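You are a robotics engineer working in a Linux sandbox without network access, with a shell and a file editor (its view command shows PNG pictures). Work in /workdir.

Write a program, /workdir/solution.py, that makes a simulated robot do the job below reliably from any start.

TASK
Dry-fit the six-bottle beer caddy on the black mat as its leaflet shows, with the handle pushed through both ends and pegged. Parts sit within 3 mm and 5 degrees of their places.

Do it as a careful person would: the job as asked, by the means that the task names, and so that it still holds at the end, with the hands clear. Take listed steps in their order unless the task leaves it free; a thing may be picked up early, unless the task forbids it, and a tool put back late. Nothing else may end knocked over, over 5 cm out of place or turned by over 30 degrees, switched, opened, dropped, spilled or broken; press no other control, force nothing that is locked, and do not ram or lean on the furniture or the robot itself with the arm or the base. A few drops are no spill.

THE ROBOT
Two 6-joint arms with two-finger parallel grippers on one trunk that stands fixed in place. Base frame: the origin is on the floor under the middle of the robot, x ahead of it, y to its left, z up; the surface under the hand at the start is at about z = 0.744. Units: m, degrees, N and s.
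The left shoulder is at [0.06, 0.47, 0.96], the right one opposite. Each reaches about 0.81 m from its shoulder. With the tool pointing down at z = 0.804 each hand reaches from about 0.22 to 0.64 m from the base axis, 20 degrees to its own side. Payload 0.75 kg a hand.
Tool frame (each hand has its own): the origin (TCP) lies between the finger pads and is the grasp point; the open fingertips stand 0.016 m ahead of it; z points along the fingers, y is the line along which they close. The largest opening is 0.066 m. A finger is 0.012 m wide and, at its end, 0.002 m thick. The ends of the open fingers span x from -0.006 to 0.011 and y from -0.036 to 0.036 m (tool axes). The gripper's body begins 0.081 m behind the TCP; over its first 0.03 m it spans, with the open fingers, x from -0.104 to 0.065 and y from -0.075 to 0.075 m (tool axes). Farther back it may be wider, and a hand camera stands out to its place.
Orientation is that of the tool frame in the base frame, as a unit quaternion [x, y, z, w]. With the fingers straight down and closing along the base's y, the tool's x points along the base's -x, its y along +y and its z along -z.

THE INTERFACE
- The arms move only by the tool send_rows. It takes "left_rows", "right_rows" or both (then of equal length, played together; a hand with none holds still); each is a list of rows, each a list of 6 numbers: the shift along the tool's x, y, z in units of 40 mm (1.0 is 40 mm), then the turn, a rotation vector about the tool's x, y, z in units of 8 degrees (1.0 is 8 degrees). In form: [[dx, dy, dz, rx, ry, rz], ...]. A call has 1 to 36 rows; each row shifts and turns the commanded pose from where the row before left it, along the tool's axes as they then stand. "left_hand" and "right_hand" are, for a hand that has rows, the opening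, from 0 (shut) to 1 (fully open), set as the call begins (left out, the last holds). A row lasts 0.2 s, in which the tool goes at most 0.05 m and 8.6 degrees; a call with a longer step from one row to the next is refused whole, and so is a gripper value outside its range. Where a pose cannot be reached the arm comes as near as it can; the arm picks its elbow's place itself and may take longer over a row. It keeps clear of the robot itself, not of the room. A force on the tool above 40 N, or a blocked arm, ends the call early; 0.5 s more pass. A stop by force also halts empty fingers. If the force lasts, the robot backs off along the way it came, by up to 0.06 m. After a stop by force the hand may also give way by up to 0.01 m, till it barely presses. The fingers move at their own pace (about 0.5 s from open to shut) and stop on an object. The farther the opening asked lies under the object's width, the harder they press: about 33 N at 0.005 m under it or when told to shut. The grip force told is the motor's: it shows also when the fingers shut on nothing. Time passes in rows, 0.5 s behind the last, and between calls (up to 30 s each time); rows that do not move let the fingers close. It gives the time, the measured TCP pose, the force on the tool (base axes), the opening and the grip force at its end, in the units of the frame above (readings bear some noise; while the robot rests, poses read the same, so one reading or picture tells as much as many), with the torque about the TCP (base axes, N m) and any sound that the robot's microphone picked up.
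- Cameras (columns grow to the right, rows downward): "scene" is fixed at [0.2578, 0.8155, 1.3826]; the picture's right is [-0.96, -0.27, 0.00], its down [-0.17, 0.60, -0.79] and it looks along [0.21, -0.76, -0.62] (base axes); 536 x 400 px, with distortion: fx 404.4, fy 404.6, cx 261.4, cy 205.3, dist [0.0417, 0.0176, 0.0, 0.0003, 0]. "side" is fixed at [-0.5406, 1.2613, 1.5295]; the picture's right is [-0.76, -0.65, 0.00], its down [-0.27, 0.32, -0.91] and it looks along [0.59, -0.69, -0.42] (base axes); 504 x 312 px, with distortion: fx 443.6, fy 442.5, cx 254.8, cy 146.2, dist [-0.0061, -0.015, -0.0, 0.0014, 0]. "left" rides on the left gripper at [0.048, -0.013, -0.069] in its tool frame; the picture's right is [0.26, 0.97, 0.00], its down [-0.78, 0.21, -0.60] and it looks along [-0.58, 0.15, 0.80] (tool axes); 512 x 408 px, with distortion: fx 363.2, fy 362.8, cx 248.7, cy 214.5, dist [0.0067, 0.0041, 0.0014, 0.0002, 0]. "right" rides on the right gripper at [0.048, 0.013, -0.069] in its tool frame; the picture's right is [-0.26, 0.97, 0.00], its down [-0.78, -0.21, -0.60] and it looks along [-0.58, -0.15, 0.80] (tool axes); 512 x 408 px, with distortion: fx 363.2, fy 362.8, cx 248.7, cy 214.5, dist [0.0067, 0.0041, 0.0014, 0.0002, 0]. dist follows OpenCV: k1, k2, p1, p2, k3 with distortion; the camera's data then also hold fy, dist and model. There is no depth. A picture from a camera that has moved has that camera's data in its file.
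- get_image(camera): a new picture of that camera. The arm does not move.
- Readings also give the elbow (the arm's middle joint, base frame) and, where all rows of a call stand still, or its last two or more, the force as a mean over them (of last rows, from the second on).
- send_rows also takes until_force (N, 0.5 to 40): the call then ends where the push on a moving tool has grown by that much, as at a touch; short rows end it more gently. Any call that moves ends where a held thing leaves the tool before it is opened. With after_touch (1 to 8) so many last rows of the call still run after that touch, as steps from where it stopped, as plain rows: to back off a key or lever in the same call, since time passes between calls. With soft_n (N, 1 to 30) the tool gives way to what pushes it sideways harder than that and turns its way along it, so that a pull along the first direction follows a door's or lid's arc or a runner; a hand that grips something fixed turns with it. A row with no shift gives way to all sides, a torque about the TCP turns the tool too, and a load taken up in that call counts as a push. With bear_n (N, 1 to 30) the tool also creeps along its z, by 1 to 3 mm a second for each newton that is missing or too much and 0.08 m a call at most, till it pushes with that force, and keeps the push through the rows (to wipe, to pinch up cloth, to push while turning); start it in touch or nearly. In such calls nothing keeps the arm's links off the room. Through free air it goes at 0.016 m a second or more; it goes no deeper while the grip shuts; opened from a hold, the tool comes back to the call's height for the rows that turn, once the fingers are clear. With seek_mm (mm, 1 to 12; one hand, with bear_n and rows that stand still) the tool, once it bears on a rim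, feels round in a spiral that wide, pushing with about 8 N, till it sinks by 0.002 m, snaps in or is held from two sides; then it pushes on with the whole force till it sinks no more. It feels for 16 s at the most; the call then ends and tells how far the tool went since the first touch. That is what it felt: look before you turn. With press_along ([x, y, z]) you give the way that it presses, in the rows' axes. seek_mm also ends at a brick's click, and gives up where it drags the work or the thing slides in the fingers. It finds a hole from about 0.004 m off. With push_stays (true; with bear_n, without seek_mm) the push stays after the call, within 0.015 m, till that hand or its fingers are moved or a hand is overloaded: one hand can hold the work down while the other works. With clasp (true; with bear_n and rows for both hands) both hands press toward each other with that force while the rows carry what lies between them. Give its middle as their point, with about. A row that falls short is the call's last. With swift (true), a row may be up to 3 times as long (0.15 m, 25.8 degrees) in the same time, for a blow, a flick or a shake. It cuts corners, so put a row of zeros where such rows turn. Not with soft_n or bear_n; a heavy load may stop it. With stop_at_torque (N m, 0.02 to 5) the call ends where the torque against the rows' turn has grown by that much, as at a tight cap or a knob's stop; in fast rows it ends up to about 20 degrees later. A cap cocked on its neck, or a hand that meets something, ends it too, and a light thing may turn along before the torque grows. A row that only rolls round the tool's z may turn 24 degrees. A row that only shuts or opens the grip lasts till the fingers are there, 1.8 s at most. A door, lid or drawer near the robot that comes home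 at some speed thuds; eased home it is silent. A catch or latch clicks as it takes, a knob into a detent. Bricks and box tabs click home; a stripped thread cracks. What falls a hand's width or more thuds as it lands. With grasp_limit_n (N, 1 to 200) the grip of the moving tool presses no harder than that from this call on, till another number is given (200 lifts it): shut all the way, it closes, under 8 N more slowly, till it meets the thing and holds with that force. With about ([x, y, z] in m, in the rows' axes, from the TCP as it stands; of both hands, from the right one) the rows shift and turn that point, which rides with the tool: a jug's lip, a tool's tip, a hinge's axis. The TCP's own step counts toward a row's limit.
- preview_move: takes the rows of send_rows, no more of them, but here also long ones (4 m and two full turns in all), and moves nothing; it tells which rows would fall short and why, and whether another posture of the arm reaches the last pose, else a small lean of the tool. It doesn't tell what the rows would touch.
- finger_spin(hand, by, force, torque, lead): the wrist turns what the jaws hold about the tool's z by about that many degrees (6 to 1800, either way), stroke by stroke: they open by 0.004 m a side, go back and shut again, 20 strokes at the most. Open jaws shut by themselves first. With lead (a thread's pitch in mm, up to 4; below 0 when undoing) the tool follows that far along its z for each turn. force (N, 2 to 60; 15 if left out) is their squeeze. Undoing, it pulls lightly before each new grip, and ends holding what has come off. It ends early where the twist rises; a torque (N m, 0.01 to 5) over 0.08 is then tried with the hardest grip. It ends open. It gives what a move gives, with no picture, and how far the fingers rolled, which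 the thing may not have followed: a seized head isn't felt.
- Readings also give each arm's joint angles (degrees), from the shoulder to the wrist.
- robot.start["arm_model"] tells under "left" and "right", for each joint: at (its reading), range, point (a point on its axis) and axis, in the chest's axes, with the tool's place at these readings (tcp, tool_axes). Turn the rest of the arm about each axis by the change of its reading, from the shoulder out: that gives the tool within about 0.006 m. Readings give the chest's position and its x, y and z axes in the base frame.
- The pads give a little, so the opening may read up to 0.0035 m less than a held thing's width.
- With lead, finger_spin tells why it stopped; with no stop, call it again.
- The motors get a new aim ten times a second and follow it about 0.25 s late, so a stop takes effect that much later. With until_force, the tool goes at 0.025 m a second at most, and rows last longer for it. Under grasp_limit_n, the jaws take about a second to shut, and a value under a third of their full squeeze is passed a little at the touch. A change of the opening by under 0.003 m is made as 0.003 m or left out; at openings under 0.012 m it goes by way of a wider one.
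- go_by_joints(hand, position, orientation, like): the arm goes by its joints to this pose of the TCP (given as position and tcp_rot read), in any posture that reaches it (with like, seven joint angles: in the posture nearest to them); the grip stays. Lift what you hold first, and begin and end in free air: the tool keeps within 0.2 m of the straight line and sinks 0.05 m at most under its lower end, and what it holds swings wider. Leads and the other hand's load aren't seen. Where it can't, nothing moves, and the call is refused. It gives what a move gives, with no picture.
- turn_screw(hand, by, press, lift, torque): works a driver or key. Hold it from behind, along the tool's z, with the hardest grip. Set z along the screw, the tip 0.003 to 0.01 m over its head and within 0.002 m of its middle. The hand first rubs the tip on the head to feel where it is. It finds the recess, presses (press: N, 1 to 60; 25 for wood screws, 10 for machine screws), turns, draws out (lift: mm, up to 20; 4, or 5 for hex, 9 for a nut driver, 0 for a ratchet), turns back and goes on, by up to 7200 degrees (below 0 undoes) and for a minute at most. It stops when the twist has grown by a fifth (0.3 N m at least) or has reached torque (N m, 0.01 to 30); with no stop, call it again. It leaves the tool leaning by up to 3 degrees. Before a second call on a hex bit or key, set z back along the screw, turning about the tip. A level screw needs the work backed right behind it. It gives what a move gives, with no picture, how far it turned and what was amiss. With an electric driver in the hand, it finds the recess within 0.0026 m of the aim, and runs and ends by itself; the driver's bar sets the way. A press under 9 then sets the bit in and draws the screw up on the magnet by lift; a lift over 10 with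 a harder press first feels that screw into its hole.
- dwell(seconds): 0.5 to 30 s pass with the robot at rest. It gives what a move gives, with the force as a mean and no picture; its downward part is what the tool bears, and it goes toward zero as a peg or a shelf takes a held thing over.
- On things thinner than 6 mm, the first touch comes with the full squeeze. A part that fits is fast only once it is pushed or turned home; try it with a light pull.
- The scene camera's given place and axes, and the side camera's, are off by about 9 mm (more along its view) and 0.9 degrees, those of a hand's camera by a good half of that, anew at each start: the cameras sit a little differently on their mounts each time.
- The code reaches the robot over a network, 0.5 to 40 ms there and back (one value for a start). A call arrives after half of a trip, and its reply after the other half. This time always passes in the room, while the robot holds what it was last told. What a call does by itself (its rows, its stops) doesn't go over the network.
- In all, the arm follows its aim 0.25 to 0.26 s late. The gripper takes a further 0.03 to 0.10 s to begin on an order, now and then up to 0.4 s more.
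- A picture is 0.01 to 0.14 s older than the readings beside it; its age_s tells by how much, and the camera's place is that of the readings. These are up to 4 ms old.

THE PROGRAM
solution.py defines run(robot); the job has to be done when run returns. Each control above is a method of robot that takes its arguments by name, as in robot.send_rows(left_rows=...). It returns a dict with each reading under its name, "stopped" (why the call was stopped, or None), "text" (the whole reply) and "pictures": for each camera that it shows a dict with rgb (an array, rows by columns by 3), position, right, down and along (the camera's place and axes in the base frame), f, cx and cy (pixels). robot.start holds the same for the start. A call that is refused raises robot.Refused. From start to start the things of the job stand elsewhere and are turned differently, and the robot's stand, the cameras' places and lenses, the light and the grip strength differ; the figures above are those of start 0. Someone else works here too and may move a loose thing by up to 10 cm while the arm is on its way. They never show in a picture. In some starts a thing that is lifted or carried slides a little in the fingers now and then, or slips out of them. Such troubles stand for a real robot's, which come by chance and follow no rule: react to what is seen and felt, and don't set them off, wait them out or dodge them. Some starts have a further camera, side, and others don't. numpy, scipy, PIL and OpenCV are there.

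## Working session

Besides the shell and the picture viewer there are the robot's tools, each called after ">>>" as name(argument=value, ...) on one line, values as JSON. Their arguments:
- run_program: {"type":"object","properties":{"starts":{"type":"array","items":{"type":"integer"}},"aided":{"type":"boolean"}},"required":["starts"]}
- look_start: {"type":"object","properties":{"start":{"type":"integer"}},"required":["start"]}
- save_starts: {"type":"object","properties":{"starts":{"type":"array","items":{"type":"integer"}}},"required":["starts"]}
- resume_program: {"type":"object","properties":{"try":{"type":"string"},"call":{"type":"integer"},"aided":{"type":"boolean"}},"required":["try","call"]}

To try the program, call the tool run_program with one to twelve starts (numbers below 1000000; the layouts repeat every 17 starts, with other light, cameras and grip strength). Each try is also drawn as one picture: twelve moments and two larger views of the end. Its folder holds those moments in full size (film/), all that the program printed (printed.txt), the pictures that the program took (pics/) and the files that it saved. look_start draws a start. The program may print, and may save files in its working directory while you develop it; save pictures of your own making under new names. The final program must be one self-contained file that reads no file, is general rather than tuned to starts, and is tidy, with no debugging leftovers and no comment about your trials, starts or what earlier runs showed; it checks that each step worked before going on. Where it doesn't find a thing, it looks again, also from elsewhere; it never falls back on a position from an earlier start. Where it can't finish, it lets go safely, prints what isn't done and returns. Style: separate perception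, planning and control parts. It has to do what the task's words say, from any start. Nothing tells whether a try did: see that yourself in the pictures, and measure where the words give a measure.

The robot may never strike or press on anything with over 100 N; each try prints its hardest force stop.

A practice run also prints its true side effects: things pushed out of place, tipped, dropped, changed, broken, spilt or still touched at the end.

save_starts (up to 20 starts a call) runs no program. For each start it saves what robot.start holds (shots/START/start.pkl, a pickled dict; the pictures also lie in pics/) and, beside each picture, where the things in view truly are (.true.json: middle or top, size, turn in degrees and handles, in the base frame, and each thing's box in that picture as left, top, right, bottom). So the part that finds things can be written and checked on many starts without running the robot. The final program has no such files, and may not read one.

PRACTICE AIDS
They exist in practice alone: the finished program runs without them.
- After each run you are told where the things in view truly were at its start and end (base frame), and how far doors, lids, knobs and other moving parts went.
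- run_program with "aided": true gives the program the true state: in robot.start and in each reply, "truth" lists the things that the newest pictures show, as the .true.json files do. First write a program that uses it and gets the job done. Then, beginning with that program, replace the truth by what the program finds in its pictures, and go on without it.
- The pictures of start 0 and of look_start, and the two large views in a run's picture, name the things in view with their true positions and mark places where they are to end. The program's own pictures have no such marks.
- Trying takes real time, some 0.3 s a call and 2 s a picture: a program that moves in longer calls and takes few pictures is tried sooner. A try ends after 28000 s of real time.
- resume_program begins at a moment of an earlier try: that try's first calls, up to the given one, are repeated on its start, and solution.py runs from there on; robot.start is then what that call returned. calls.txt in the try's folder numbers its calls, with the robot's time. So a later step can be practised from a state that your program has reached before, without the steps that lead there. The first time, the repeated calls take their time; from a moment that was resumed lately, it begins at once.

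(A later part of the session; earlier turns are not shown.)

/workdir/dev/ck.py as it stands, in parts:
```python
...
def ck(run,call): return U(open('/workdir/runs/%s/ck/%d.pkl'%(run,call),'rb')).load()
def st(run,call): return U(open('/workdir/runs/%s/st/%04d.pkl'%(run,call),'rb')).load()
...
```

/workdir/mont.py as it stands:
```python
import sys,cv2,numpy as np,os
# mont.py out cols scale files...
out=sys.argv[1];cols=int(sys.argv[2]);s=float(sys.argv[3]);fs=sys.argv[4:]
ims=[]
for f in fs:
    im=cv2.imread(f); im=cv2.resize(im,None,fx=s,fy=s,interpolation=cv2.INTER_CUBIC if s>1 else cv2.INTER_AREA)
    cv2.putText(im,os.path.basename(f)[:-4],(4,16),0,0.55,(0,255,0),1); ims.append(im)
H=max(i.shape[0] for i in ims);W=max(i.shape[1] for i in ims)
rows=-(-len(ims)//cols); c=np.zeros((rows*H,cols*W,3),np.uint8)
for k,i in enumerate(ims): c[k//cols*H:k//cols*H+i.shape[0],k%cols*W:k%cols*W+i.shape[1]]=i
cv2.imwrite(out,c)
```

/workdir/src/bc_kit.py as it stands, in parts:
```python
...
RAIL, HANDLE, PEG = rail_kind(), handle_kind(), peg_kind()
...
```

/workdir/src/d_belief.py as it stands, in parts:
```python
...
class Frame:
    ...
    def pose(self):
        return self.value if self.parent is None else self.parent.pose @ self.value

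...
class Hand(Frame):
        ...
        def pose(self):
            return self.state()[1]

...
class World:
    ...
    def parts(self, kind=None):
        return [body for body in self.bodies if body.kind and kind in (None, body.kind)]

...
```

```bash
cd /workdir && python3 mont.py v/a.png 3 1 runs/041_start159/ov/0578_right.jpg runs/041_start159/ov/0580_right.jpg runs/041_start159/ov/0594_right.jpg runs/041_start159/ov/0590_left.jpg runs/041_start159/ov/0596_left.jpg runs/041_start159/ov/0612_left.jpg; sed -n 1,117p src/bc_kit.py; cat dev/ck.py
```

```text
# ---------------------------------------------------------------- the kit and its bench

QUARTER = rz(90 * DEG)
TURNS_Z = [np.eye(4), frame(rz(np.pi))]
TURNS_XZ = TURNS_Z + [frame(rx(np.pi)), frame(ry(np.pi))]
MORTISE, CROSSING, SLOT, POST, BORE = 112, 35.85, 76.1, 84.5, 127.2  # mm from the floor's middle


class Kind:
    """One sort of part: its solid, the turns that leave it unchanged, and its places in the floor's axes."""

    def __init__(self, name, shape, twins, places, red=False):
        self.name, self.shape, self.twins, self.places, self.red = name, shape, np.array(twins), places, red
        volumes = np.prod(2 * shape.boxes.halves, 1)
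        self.weight, self.centre = 9.81 * 560 * volumes.sum(), volumes @ shape.boxes.poses[:, :3, 3] / volumes.sum()


def placed(turn, x, y, z):
    return frame(turn, np.array([x, y, z]) * MM)


def floor_kind():
    inner, outer = MORTISE - 6.4, MORTISE + 6.4
    mortises = [oblong(s * inner, s * outer, -40.5, 40.5) for s in (1, -1)]
    with_groove = mirrored([(inner, -3.4), (inner, -40.5), (outer, -40.5), (outer, 40.5), (inner, 40.5), (inner, 3.4)])
    outline = oblong(-132, 132, -95, 95)
    shape = Shape([Prism("xyz", outline, -18, -6, mortises), Prism("xyz", outline, -6, 0, [with_groove])],
                  boxes=Boxes.spanning((-inner, inner, -40.5, 40.5, -18, 0), (-132, 132, 40.5, 95, -18, 0), (-132, 132, -95, -40.5, -18, 0),
                                       (outer, 132, -40.5, 40.5, -18, 0), (-132, -outer, -40.5, 40.5, -18, 0)))
    return Kind("floor", shape, TURNS_Z, [])


def panel_kind():
    half = [(38, -16), (40, -14), (40, 0), (95, 0), (95, 90), (89.4, 90), (89.4, 103), (87.4, 105), (81.6, 105),
            (79.6, 103), (79.6, 12), (72.6, 12), (72.6, 88.5), (71.1, 90), (63.7, 90), (63.7, 106), (27.8, 206.8),
            (27.3, 222.5), (21.2, 235), (8, 240)]
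    side = Boxes.join([Boxes.spanning((79.6, 89.4, -6, 6, 90, 105)),
                       Boxes.spanning((-30, 0, -6, 6, 0, 107)).at(placed(ry(-np.arctan2(35.9, 100.8)), 63.7, 0, 106))])
    boxes = Boxes.join([Boxes.spanning((-40, 40, -6, 6, -16, 0), (-95, 95, -6, 6, 0, 90), (-63.7, 63.7, -6, 6, 90, 106),
                                       (-27.8, 27.8, -6, 6, 106, 240)), *[side.at(turn) for turn in TURNS_Z]])
    shape = Shape([Prism("xzy", mirrored(half), -6, 6, [oblong(-9.7, 9.7, 207.1, 226.6)])], boxes=boxes)
    return Kind("end panel", shape, TURNS_Z, [placed(QUARTER, s * MORTISE, 0, 0) for s in (1, -1)])


def long_divider_kind():
    outer, inner = CROSSING + 3.45, CROSSING - 3.45
    half = [(102, 0), (105, 3), (105, 76), (outer + 2, 76), (outer, 74), (outer, 41), (inner, 41), (inner, 74),
            (inner - 2, 76)]
    return Kind("long divider", Shape([Prism("xzy", mirrored(half), -3, 3)]), TURNS_Z, [placed(np.eye(3), 0, 0, -6)])


def short_divider_kind():
    half = [(3.5, 35.5), (3.5, 2), (5.5, 0), (67.5, 0), (67.5, 70)]
    return Kind("short divider", Shape([Prism("xzy", mirrored(half), -3, 3)]), TURNS_Z,
                [placed(QUARTER, s * CROSSING, 0, 0) for s in (1, -1)])


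def slat_kind(name, heights, red):
    shape = Shape([Prism("xyz", mirrored([(105.2, -6), (105.2, -2.9), (124, -2.9), (124, 2.9), (105.2, 2.9), (105.2, 6)]), -13, 13)],
                  boxes=Boxes.spanning((-105.2, 105.2, -6, 6, -13, 13), (-124, 124, -2.9, 2.9, -13, 13)))
    return Kind(name, shape, TURNS_XZ, [placed(np.eye(3), 0, s * SLOT, z) for z in heights for s in (1, -1)], red)


def rail_kind():
    holes = [oblong(s * MORTISE - 6.7, s * MORTISE + 6.7, -5.6, 5.6) for s in (1, -1)]
    return Kind("top rail", Shape([Prism("xyz", oblong(-130, 130, -16, 16), -5.5, 5.5, holes)]), TURNS_XZ,
                [placed(np.eye(3), 0, s * POST, 95.5) for s in (1, -1)])


def handle_kind():
    section = mirrored([(8.3, -9), (9, -8.3), (9, 8.3), (8.3, 9)])
    rims = [ring_mark(s * BORE, 0, z, 4.5) for s in (1, -1) for z in (9, -9)]
    return Kind("handle", Shape([Prism("yzx", section, -147.3, 147.3)], rims, rounded=True), TURNS_XZ,
                [placed(np.eye(3), 0, 0, 216.1)])


def peg_kind():
    shape = Shape([Prism("xyz", circle(0, 0, 7.5), 0, 25), Prism("xyz", circle(0, 0, 4), -26, 0)])
    return Kind("peg", shape, [frame(rz(k * 15 * DEG)) for k in range(24)],
                [placed(np.eye(3), s * BORE, 0, 225.1) for s in (1, -1)], red=True)


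FLOOR, PANEL, LONG, SHORT = floor_kind(), panel_kind(), long_divider_kind(), short_divider_kind()
PALE, RED = slat_kind("pale slat", (25, 77), False), slat_kind("red slat", (51,), True)
RAIL, HANDLE, PEG = rail_kind(), handle_kind(), peg_kind()
BOARDS = (PANEL, LONG, SHORT)  # the parts that stand on edge in their racks, and can lean there
SLIDING = (HANDLE, PEG)  # the parts that can still shift lengthwise when they are fitted
PEEPHOLE = Boxes.spanning((-10, 10, -0.1, 0.1, 207, 227))  # what shows through a panel's hole is too dark to be told
CADDY = Boxes.spanning((-135, 135, -100, 100, 0, 250))  # the room that it takes above its floor

# The bench's axes: the origin on the table under the mat's middle, x away from the robot, y to the left.
TABLE_HEIGHT = 0.74
MAT = Shape([block(-108.5, 108.5, -154.5, 154.5, 0, 2)])
ON_MAT = placed(QUARTER.T, 0, 0, 20)
NOTCHES = 187.2 + 42.1 * np.arange(6)


def racks():
    """The plates and racks that are screwed to the bench."""
    walls = np.r_[171, np.c_[NOTCHES - 6.6, NOTCHES + 6.6].ravel(), 413]
    comb = [(171, 4), *[(y, z) for a, b in walls.reshape(-1, 2) for y, z in ((a, 10), (a, 19.5), (b, 19.5), (b, 10))][1:-1],
            (413, 4)]
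    spans = [(-223.5, -203.4), (-63.2, -43.2)]
    teeth = Boxes.spanning(*[(*span, a, b, 4, 19.5) for span in spans for a, b in walls.reshape(-1, 2)])
    slats = [block(-266.5, 68, 165, 416, 0, 4), block(20.3, 56.3, 190.1, 295.3, 4, 32.2)]
    rails = [block(-273, -119, -140, 140, 0, 4), *[block(-271, -122, s * 75, s * 85, 4, 12) for s in (1, -1)]]
    boards = [block(-266.5, 68, -416, -165, 0, 4),
              *[block(-101, 9, a, b, 4, 21.6) for a, b in ((-201.3, -183), (-261.3, -208.7), (-323, -268.7), (-386.8, -336.6), (-413, -400.2))],
              *[block(-217 + t * 3.7, -217 + t * 15.3, -290.5 + s * 59.5, -290.5 + s * 80, 4, 28) for s in (1, -1) for t in (1, -1)]]
    holes = [ring_mark(38.3, y, 32.2, 4.9) for y in (215.1, 270.2)]
    return [Shape(slats + [Prism("yzx", comb, *span) for span in spans], holes, boxes=Boxes.join([teeth, Shape(slats).boxes])),
            Shape(rails), Shape(boards)]


RACKS = racks()
exec(open('/workdir/dev/lib.py').read())
class U(pickle.Unpickler):
    def persistent_load(s,k):
        if isinstance(k,dict): return Picture(dict(k,rgb=cv2.imdecode(np.frombuffer(k['rgb'],np.uint8),1)))
        return None if k=='rec' else eval(k,globals())
    def find_class(s,m,n):
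        if n.split('.')[0] in globals() and not m.startswith(('numpy','scipy')): return eval(n,globals())
        return super().find_class(m,n)
def ck(run,call): return U(open('/workdir/runs/%s/ck/%d.pkl'%(run,call),'rb')).load()
def st(run,call): return U(open('/workdir/runs/%s/st/%04d.pkl'%(run,call),'rb')).load()
def sp(v): return (np.asarray(v)/spread(1,1)).round(1)
```

View /workdir/v/a.png

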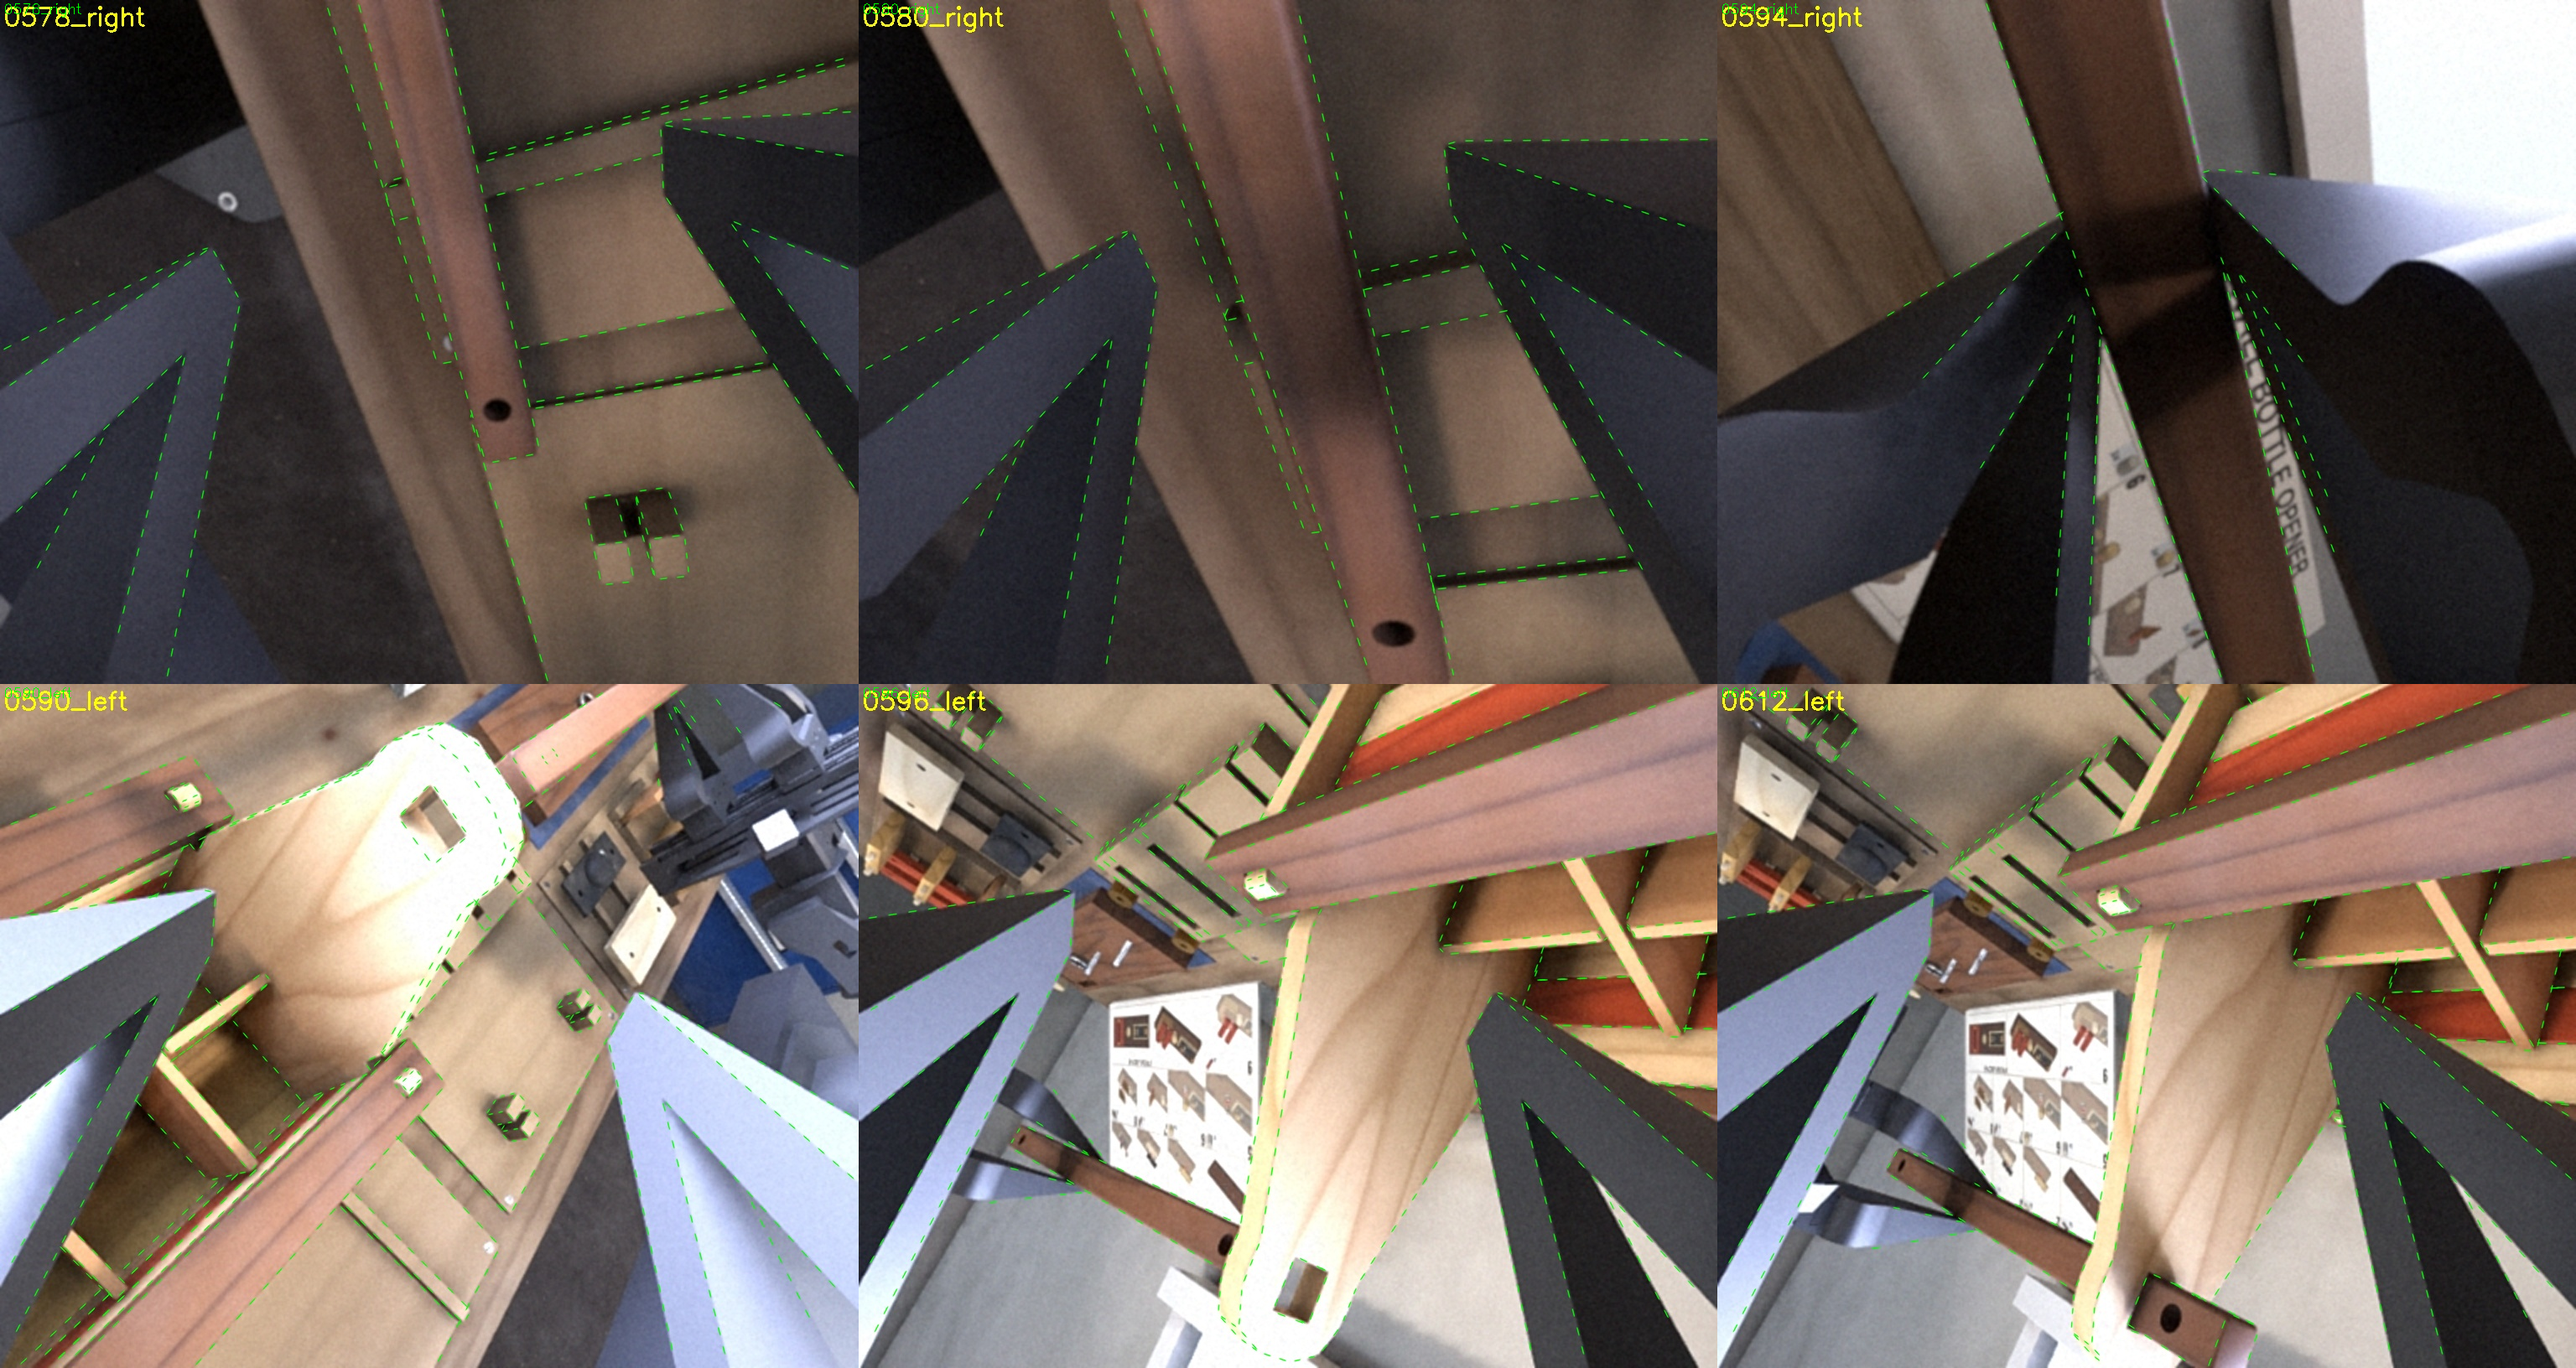

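```bash
cd /workdir && cat > dev/t_roll0.py <<'E'
import sys,glob,os
exec(open('/workdir/dev/ck.py').read())
run=sys.argv[1]; last=None
for f in sorted(glob.glob(f'runs/{run}/st/*.pkl')):
    c=int(os.path.basename(f)[:4])
    if c>int(sys.argv[2]): break
    w,name,pic,recent=st(run,c)
    h=w.parts(HANDLE)[0]
    up=abs(h.pose[2,2])>0.7
    if up!=last: print(c,name,'up' if up else 'side',(h.pose[:3,3]*1000).round(),h.lost,h.trust)
    last=up
E
python3 dev/t_roll0.py 041_start159 580; cat src/c_view.py; sed -n 95,200p src/d_belief.py
```

```text
3 right up [303. -15. 762.] False [0. 0.]
363 right side [303. -20. 761.] True [0. 0.]


# ---------------------------------------------------------------- perception: one picture

class Picture:
    """A camera picture with its lens, and what can be measured in it."""

    def __init__(self, data):
        self.rgb = np.asarray(data["rgb"])
        self.size = np.array(self.rgb.shape[1::-1])
        self.given = np.array([[data["f"], data.get("fy", data["f"])], [data["cx"], data["cy"]]], float)
        self.focal, self.centre = self.given
        self.dist = np.array(data.get("dist", np.zeros(5)), float)
        axes = np.c_[data["right"], data["down"], data["along"]]
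        self.told = frame(Rotation.from_matrix(axes).as_matrix(), data["position"])

    def blurred(self, sigma):
        return cv2.GaussianBlur(self.rgb.astype(np.float32), (0, 0), sigma)

    @cached_property
    def smooth(self):
        return self.blurred(0.6)

    def shed(self):
        """Frees the bulk of what has been worked out."""
        vars(self).pop("smooth", None)
        self.edges.maps.clear()

    def set_lens(self, errors):
        self.focal, self.centre = self.given[0] * (1 + errors[0]), self.given[1] + errors[1:]

    def project(self, points):
        """Pixels of points given in the camera's axes."""
        xy = np.clip(points[..., :2] / np.maximum(points[..., 2:], 1e-3), -2, 2)
        x, y = xy[..., 0], xy[..., 1]
        k1, k2, p1, p2, k3 = self.dist
        r2 = x * x + y * y
        radial = 1 + np.minimum(r2, 1.2) * (k1 + np.minimum(r2, 1.2) * (k2 + np.minimum(r2, 1.2) * k3))
        u = x * radial + 2 * p1 * x * y + p2 * (r2 + 2 * x * x)
        v = y * radial + p1 * (r2 + 2 * y * y) + 2 * p2 * x * y
        return np.stack([u, v], -1) * self.focal + self.centre

    def rays(self, pixels):
        """Directions, in the camera's axes, in which pixels look."""
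        ray = np.concatenate([(pixels - self.centre) / self.focal, np.ones_like(pixels[..., :1])], -1)
        for _ in range(4):
            ray[..., :2] += (pixels - self.project(ray)) / self.focal
        return ray

    def inside(self, pixels, margin=3):
        return np.all((pixels >= margin) & (pixels <= self.size - 1 - margin), -1)

    def flow(self, points):
        """How pixels move with points (camera's axes): n x 2 x 3."""
        out = np.zeros((len(points), 2, 3))
        out[:, 0, 0] = out[:, 1, 1] = 1
        out[:, :, 2] = -points[:, :2] / points[:, 2:]
        return out * self.focal[:, None] / points[:, 2, None, None]

    def sample(self, pixels):
        flat = pixels.reshape(-1, 2).astype(np.float32)
        flat = np.vstack([flat, np.zeros((-len(flat) % 256 + 256, 2), np.float32)]).reshape(-1, 256, 2)
        out = cv2.remap(self.smooth, flat, None, cv2.INTER_LINEAR, borderMode=cv2.BORDER_REPLICATE)
        out = out.reshape(flat.shape[0] * 256, -1)
        return out[:pixels.size // 2].reshape(*pixels.shape[:-1], out.shape[1])

    def steps(self, pixels, normals, lengths, reach):
        """Colour steps across short stretches of edge: offsets (n x k) and how telling each is."""
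        across = np.arange(-reach - 2, reach + 2.01, 0.5)
        along = np.linspace(-0.4, 0.4, 7)[:, None] * lengths[:, None, None]
        tangents = normals[:, ::-1] * [1, -1]
        grid = (pixels[:, None, None] + along[..., None] * tangents[:, None, None]
                + across[:, None] * normals[:, None, None])
        colour = self.sample(grid).mean(1)
        rise = norm(colour[:, 2:] - colour[:, :-2])
        strength = rise / (12 + 0.25 * norm(colour[:, 1:-1]))
        a, b, c = rise[:, :-2], rise[:, 1:-1], rise[:, 2:]
        peak = np.where((b > a) & (b >= c), strength[:, 1:-1], 0)
        offset = across[2:-2] + 0.25 * (a - c) / np.minimum(a - 2 * b + c, -1e-6)
        best = np.argsort(-peak, 1)[:, :max(3, int(reach * 0.7))]
        peak = np.take_along_axis(peak, best, 1)
        return np.take_along_axis(offset, best, 1), peak ** 2 / (peak ** 2 + 0.1 ** 2)

    @cached_property
    def edges(self):
        image = self.blurred(0.9)
        gx, gy = (cv2.Sobel(image, -1, *d, scale=0.125) for d in ((1, 0), (0, 1)))
        xx, yy, xy = (cv2.GaussianBlur(np.sum(g, 2), (0, 0), 0.8) for g in (gx * gx, gy * gy, gx * gy))
        angle = 0.5 * np.arctan2(2 * xy, xx - yy)
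        rise = np.sqrt(np.hypot(xx - yy, 2 * xy))
        pixels = np.dstack(np.meshgrid(*[np.arange(n, dtype=np.float32) for n in self.size]))
        step = np.dstack([np.cos(angle), np.sin(angle)])
        ridge = np.all([rise >= cv2.remap(rise, pixels + s * step, None, cv2.INTER_LINEAR) for s in (1, -1)], 0)
        strength = rise / (12 + 0.25 * norm(image))
        return Edges(ridge * strength ** 2 / (strength ** 2 + 0.09 ** 2), angle)

    @cached_property
    def redness(self):
        """From -1 to 1: whether a pixel has the red of the painted parts."""
        red, green, blue = np.moveaxis(np.log(self.blurred(0.6) + 4), 2, 0)
        return np.clip((red - 1.5 * green + 0.5 * blue - 0.43) / 0.12, -1, 1)


class Edges:
    """The thin edges of a picture: their strength, and the direction of their normal."""

    TURNS, GRAIN = 8, 40

    def __init__(self, strength, angle):
        self.strength, self.angle, self.maps = strength, angle, {}

    def layers(self, normals):
        return np.round(np.arctan2(normals[..., 1], normals[..., 0]) * self.TURNS / np.pi).astype(np.int32) % self.TURNS

    def near(self, pixels, layers, blur):
        """How much more edge of a direction lies near each pixel than is usual there; nought outside the picture."""
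        if blur not in self.maps:
            self.maps[blur] = np.array([self.layer(k * np.pi / self.TURNS, blur) for k in range(self.TURNS)])
        maps = self.maps[blur]
        u = np.clip(pixels[..., 0] + 1.5, 0, maps.shape[2] - 1).astype(np.int32)
        v = np.clip(pixels[..., 1] + 1.5, 0, maps.shape[1] - 1).astype(np.int32)
        return maps.ravel()[(layers * maps.shape[1] + v) * maps.shape[2] + u].astype(np.float32) / self.GRAIN

    def layer(self, angle, blur):
        along = self.strength * np.exp((np.cos(2 * (self.angle - angle)) - 1) * 7)
        near = cv2.GaussianBlur(along.astype(np.float32), (0, 0), blur) * blur * 2.3
        near = near / (0.7 + 0.3 * near)
        return np.pad(np.clip(np.round((near - 0.7 * cv2.blur(near, (41, 41))) * self.GRAIN), -127, 127).astype(np.int8), 1)


class Stretches:
    """The short stretches of edge that solids show to a camera."""

    def __init__(self, picture, camera, solids, wanted, screens, spacing=12, margin=3):
        """solids: (shape, pose) pairs; wanted: whose edges to take; screens: boxes that also hide things."""
        eye = camera[:3, 3]
        parts = [self.cut(picture, camera, index, *solids[index], spacing, margin) for index in wanted]
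        self.owner, self.edge, self.point, self.pixel, self.normal, self.length, lift = (
            np.concatenate(column) for column in zip(*parts))
        probe = self.point + lift * 0.15 * MM
        back = unit(eye - probe)
        clear = np.isinf(screens.entry(eye, probe + back * 2 * MM))
        for index, (shape, pose) in enumerate(solids):
            rows = np.flatnonzero(clear & (norm(np.cross(back, apply(pose, shape.middle) - eye)) < shape.radius))
            if len(rows):
                ends = probe[rows] + back[rows] * np.where(self.owner[rows] == index, 0.4 * MM, 2 * MM)[:, None]
                clear[rows] = np.isinf(shape.entry(local(pose, eye), local(pose, ends)))
        self.keep(clear)

    @staticmethod
    def cut(picture, camera, index, shape, pose, spacing, margin):
        to_camera = inv(camera) @ pose
        sight = unit(local(pose, camera[:3, 3]) - shape.edges[:, :2].mean(1))
        facing = np.einsum("ij,ikj->ik", sight, shape.edges[:, 2:]) > 0
        outline = facing[:, 0] != facing[:, 1]
        edge = np.flatnonzero(np.where(shape.soft, outline, facing.any(1)))
        a, b = (apply(to_camera, shape.edges[edge, k]) for k in (0, 1))
        front = np.maximum(a[:, 2], b[:, 2]) > 0.03
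        edge, a, b = edge[front], a[front], b[front]
        cut = np.clip((0.02 - a[:, 2]) / np.where(a[:, 2] == b[:, 2], 1e-9, b[:, 2] - a[:, 2]), 0, 1)
        s0, s1 = np.where(a[:, 2] < 0.02, cut, 0), np.where(b[:, 2] < 0.02, cut, 1)
        p0, p1 = a + s0[:, None] * (b - a), a + s1[:, None] * (b - a)
        span = norm(p1[:, :2] / p1[:, 2:] - p0[:, :2] / p0[:, 2:]) * picture.focal[0]
        count = np.where(span > 3.5, np.ceil(span / spacing), 0).astype(int)
        row = np.repeat(np.arange(len(edge)), count)
        even = (np.arange(len(row)) - np.repeat(np.cumsum(count) - count, count) + 0.5) / count[row]
        true = even * p0[row, 2] / (even * p0[row, 2] + (1 - even) * p1[row, 2])
        point = p0[row] + true[:, None] * (p1 - p0)[row]
        pixel = picture.project(point)
        tangent = unit(picture.project(point + 1e-4 * unit(b - a)[row]) - pixel)
        ok = picture.inside(pixel, margin)
        row, edge = row[ok], edge[row[ok]]
        lift = unit(shape.edges[edge, 2] + shape.edges[edge, 3]) @ pose[:3, :3].T
        return (np.full(len(row), index), edge, apply(camera, point[ok]), pixel[ok],
                tangent[ok, ::-1] * [1, -1], span[row] / count[row], lift)

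    def __len__(self):
        return len(self.pixel)

    def add(self, **columns):
        vars(self).update(columns)

    def keep(self, mask):
        self.add(**{name: column[mask] for name, column in vars(self).items()})

    def crowded(self, within=2.5):
        """Marks stretches that run so close beside another that the picture merges them."""
        pairs = cKDTree(self.pixel).query_pairs(7, output_type="ndarray")
        i, j = pairs.T
        apart = np.abs(np.sum((self.pixel[j] - self.pixel[i]) * self.normal[i], 1))
        close = ((np.abs(np.sum(self.normal[i] * self.normal[j], 1)) > 0.96) & (apart < within) & (apart > 0.6))
        out = np.zeros(len(self.pixel), bool)
        out[pairs[close].ravel()] = True
        return out

    def attach(self, parent):
        """From now on this frame moves with another parent."""
        change = np.eye(len(self.belief.cov))
        change[self.slot] = self.against(parent, self.pose)
        self.belief.cov = change @ self.belief.cov @ change.T
        self.parent, self.value = parent, inv(parent.pose) @ self.pose

    def relabel(self, turn):
        """Gives the frame other axes."""
        change = np.eye(len(self.belief.cov))
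        change[self.slot, self.slot] = adjoint(inv(turn))
        self.belief.cov, self.value = change @ self.belief.cov @ change.T, self.value @ turn

    def disturb(self, deviations, at=None):
        """Adds doubt, given in the axes of the pose 'at'."""
        carry = np.eye(6) if at is None else adjoint(inv(self.pose) @ at)
        self.belief.cov[self.slot, self.slot] += carry * np.square(deviations) @ carry.T

    def reset(self, pose, deviations):
        """Forgets what was known: the frame is at about this pose."""
        self.value = inv(self.parent.pose) @ pose
        self.belief.cov[self.slot] = self.belief.cov[:, self.slot] = 0
        self.disturb(deviations)

    def constrain(self, other, at, misses, deviations):
        """Takes in that this frame has to move by the misses against another, where the deviation is finite."""
        known = np.isfinite(deviations)
        self.belief.measure(self.against(other, at)[known], np.asarray(misses)[known], deviations[known])


class Body(Frame):
    """A solid in the scene. A part also has a kind."""

    rest = None  # its pose on the bench in its rack, or when it was last taken up

    def __init__(self, belief, parent, value, deviations, shape, kind=None):
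        super().__init__(belief, parent, value, deviations)
        self.shape, self.kind = shape, kind
        self.lost = self.sought = False
        self.trust = np.zeros(2)  # how far pictures have lately borne out its pose, and its place along its length; 1 is enough
        self.place = None  # where it belongs, in the floor's axes, once it is fitted

    @property
    def root(self):
        """The frame with which this one stands or moves."""
        if self.kind is FLOOR or isinstance(self.parent, Hand):
            return self
        return self.parent

    @property
    def boxes(self):
        return self.shape.boxes.at(self.pose)

    @property
    def may_slide(self):
        return self.kind is HANDLE or (self.place is None and self.shape.radius > 0.1)

    @property
    def sureness(self):
        return self.trust.min() if self.may_slide else self.trust[0]

    def confine(self):
        """The joints keep a fitted part near its place."""
        off = local(self.place, self.value[:3, 3]) * [self.kind not in SLIDING, 1, 0]
        self.value = moved(self.value, self.place[:3, :3] @ (np.clip(off, -1.8 * MM, 1.8 * MM) - off))

    def play(self):
        """How a part may have shifted unseen, and the pose in whose axes that is told."""
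        if isinstance(self.parent, Hand):
            return spread((6, 0.7, 6), (1.3, 6, 1.3)), self.parent.pose @ frame(place=PAD)
        if self.place is not None and self.kind is not FLOOR:
            return spread((5 if self.kind in SLIDING else 1.5, 1, 3), (7 if self.kind is LONG else 2.5, 1, 0.7)), self.pose
        along, lean = 8 if self.kind is FLOOR else max(200 * self.shape.radius, 8), 3 if self.kind in BOARDS else 0.3
        return spread((along, 8, 0.5), (lean, 0.3, 4)), frame(rz(heading(self.pose)), self.pose[:3, 3])


class Hand(Frame):
    """A tool frame. Its value is a wobble on top of the joints' readings, offsets and give under load."""

    WOBBLE, PLAY = spread(0.7, 0.12), np.array([0.12, 0.15, 0.15, 0.25, 0.25, 0.25]) * DEG

    class Joints:
        def __init__(self, belief, linkage):
            self.belief, self.linkage, self.value = belief, linkage, np.zeros(18)
            self.slot = belief.add(self, np.r_[np.array([0.8, 1.0, 1.2, 2, 2, 2]) * DEG, Hand.PLAY,
                                               np.array([0, 0.1, 0.15, 0.5, 0.5, 0.5]) * DEG])
            self.read = np.zeros(6)

        def correct(self, step):
            self.value = self.value + step

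        def mix(self, read):
            return np.hstack([np.eye(6), np.eye(6), np.diag(self.linkage.loads(read))])

        def true(self, read):
            return read + self.mix(read) @ self.value

        def state(self):
            key = (self.read.tobytes(), self.value.tobytes())
            if getattr(self, "key", None) != key:
                q = self.true(self.read)
                self.key, self.known = key, (q, self.linkage.tool(q), self.linkage.screws(q) @ self.mix(self.read))
            return self.known

        @property
```

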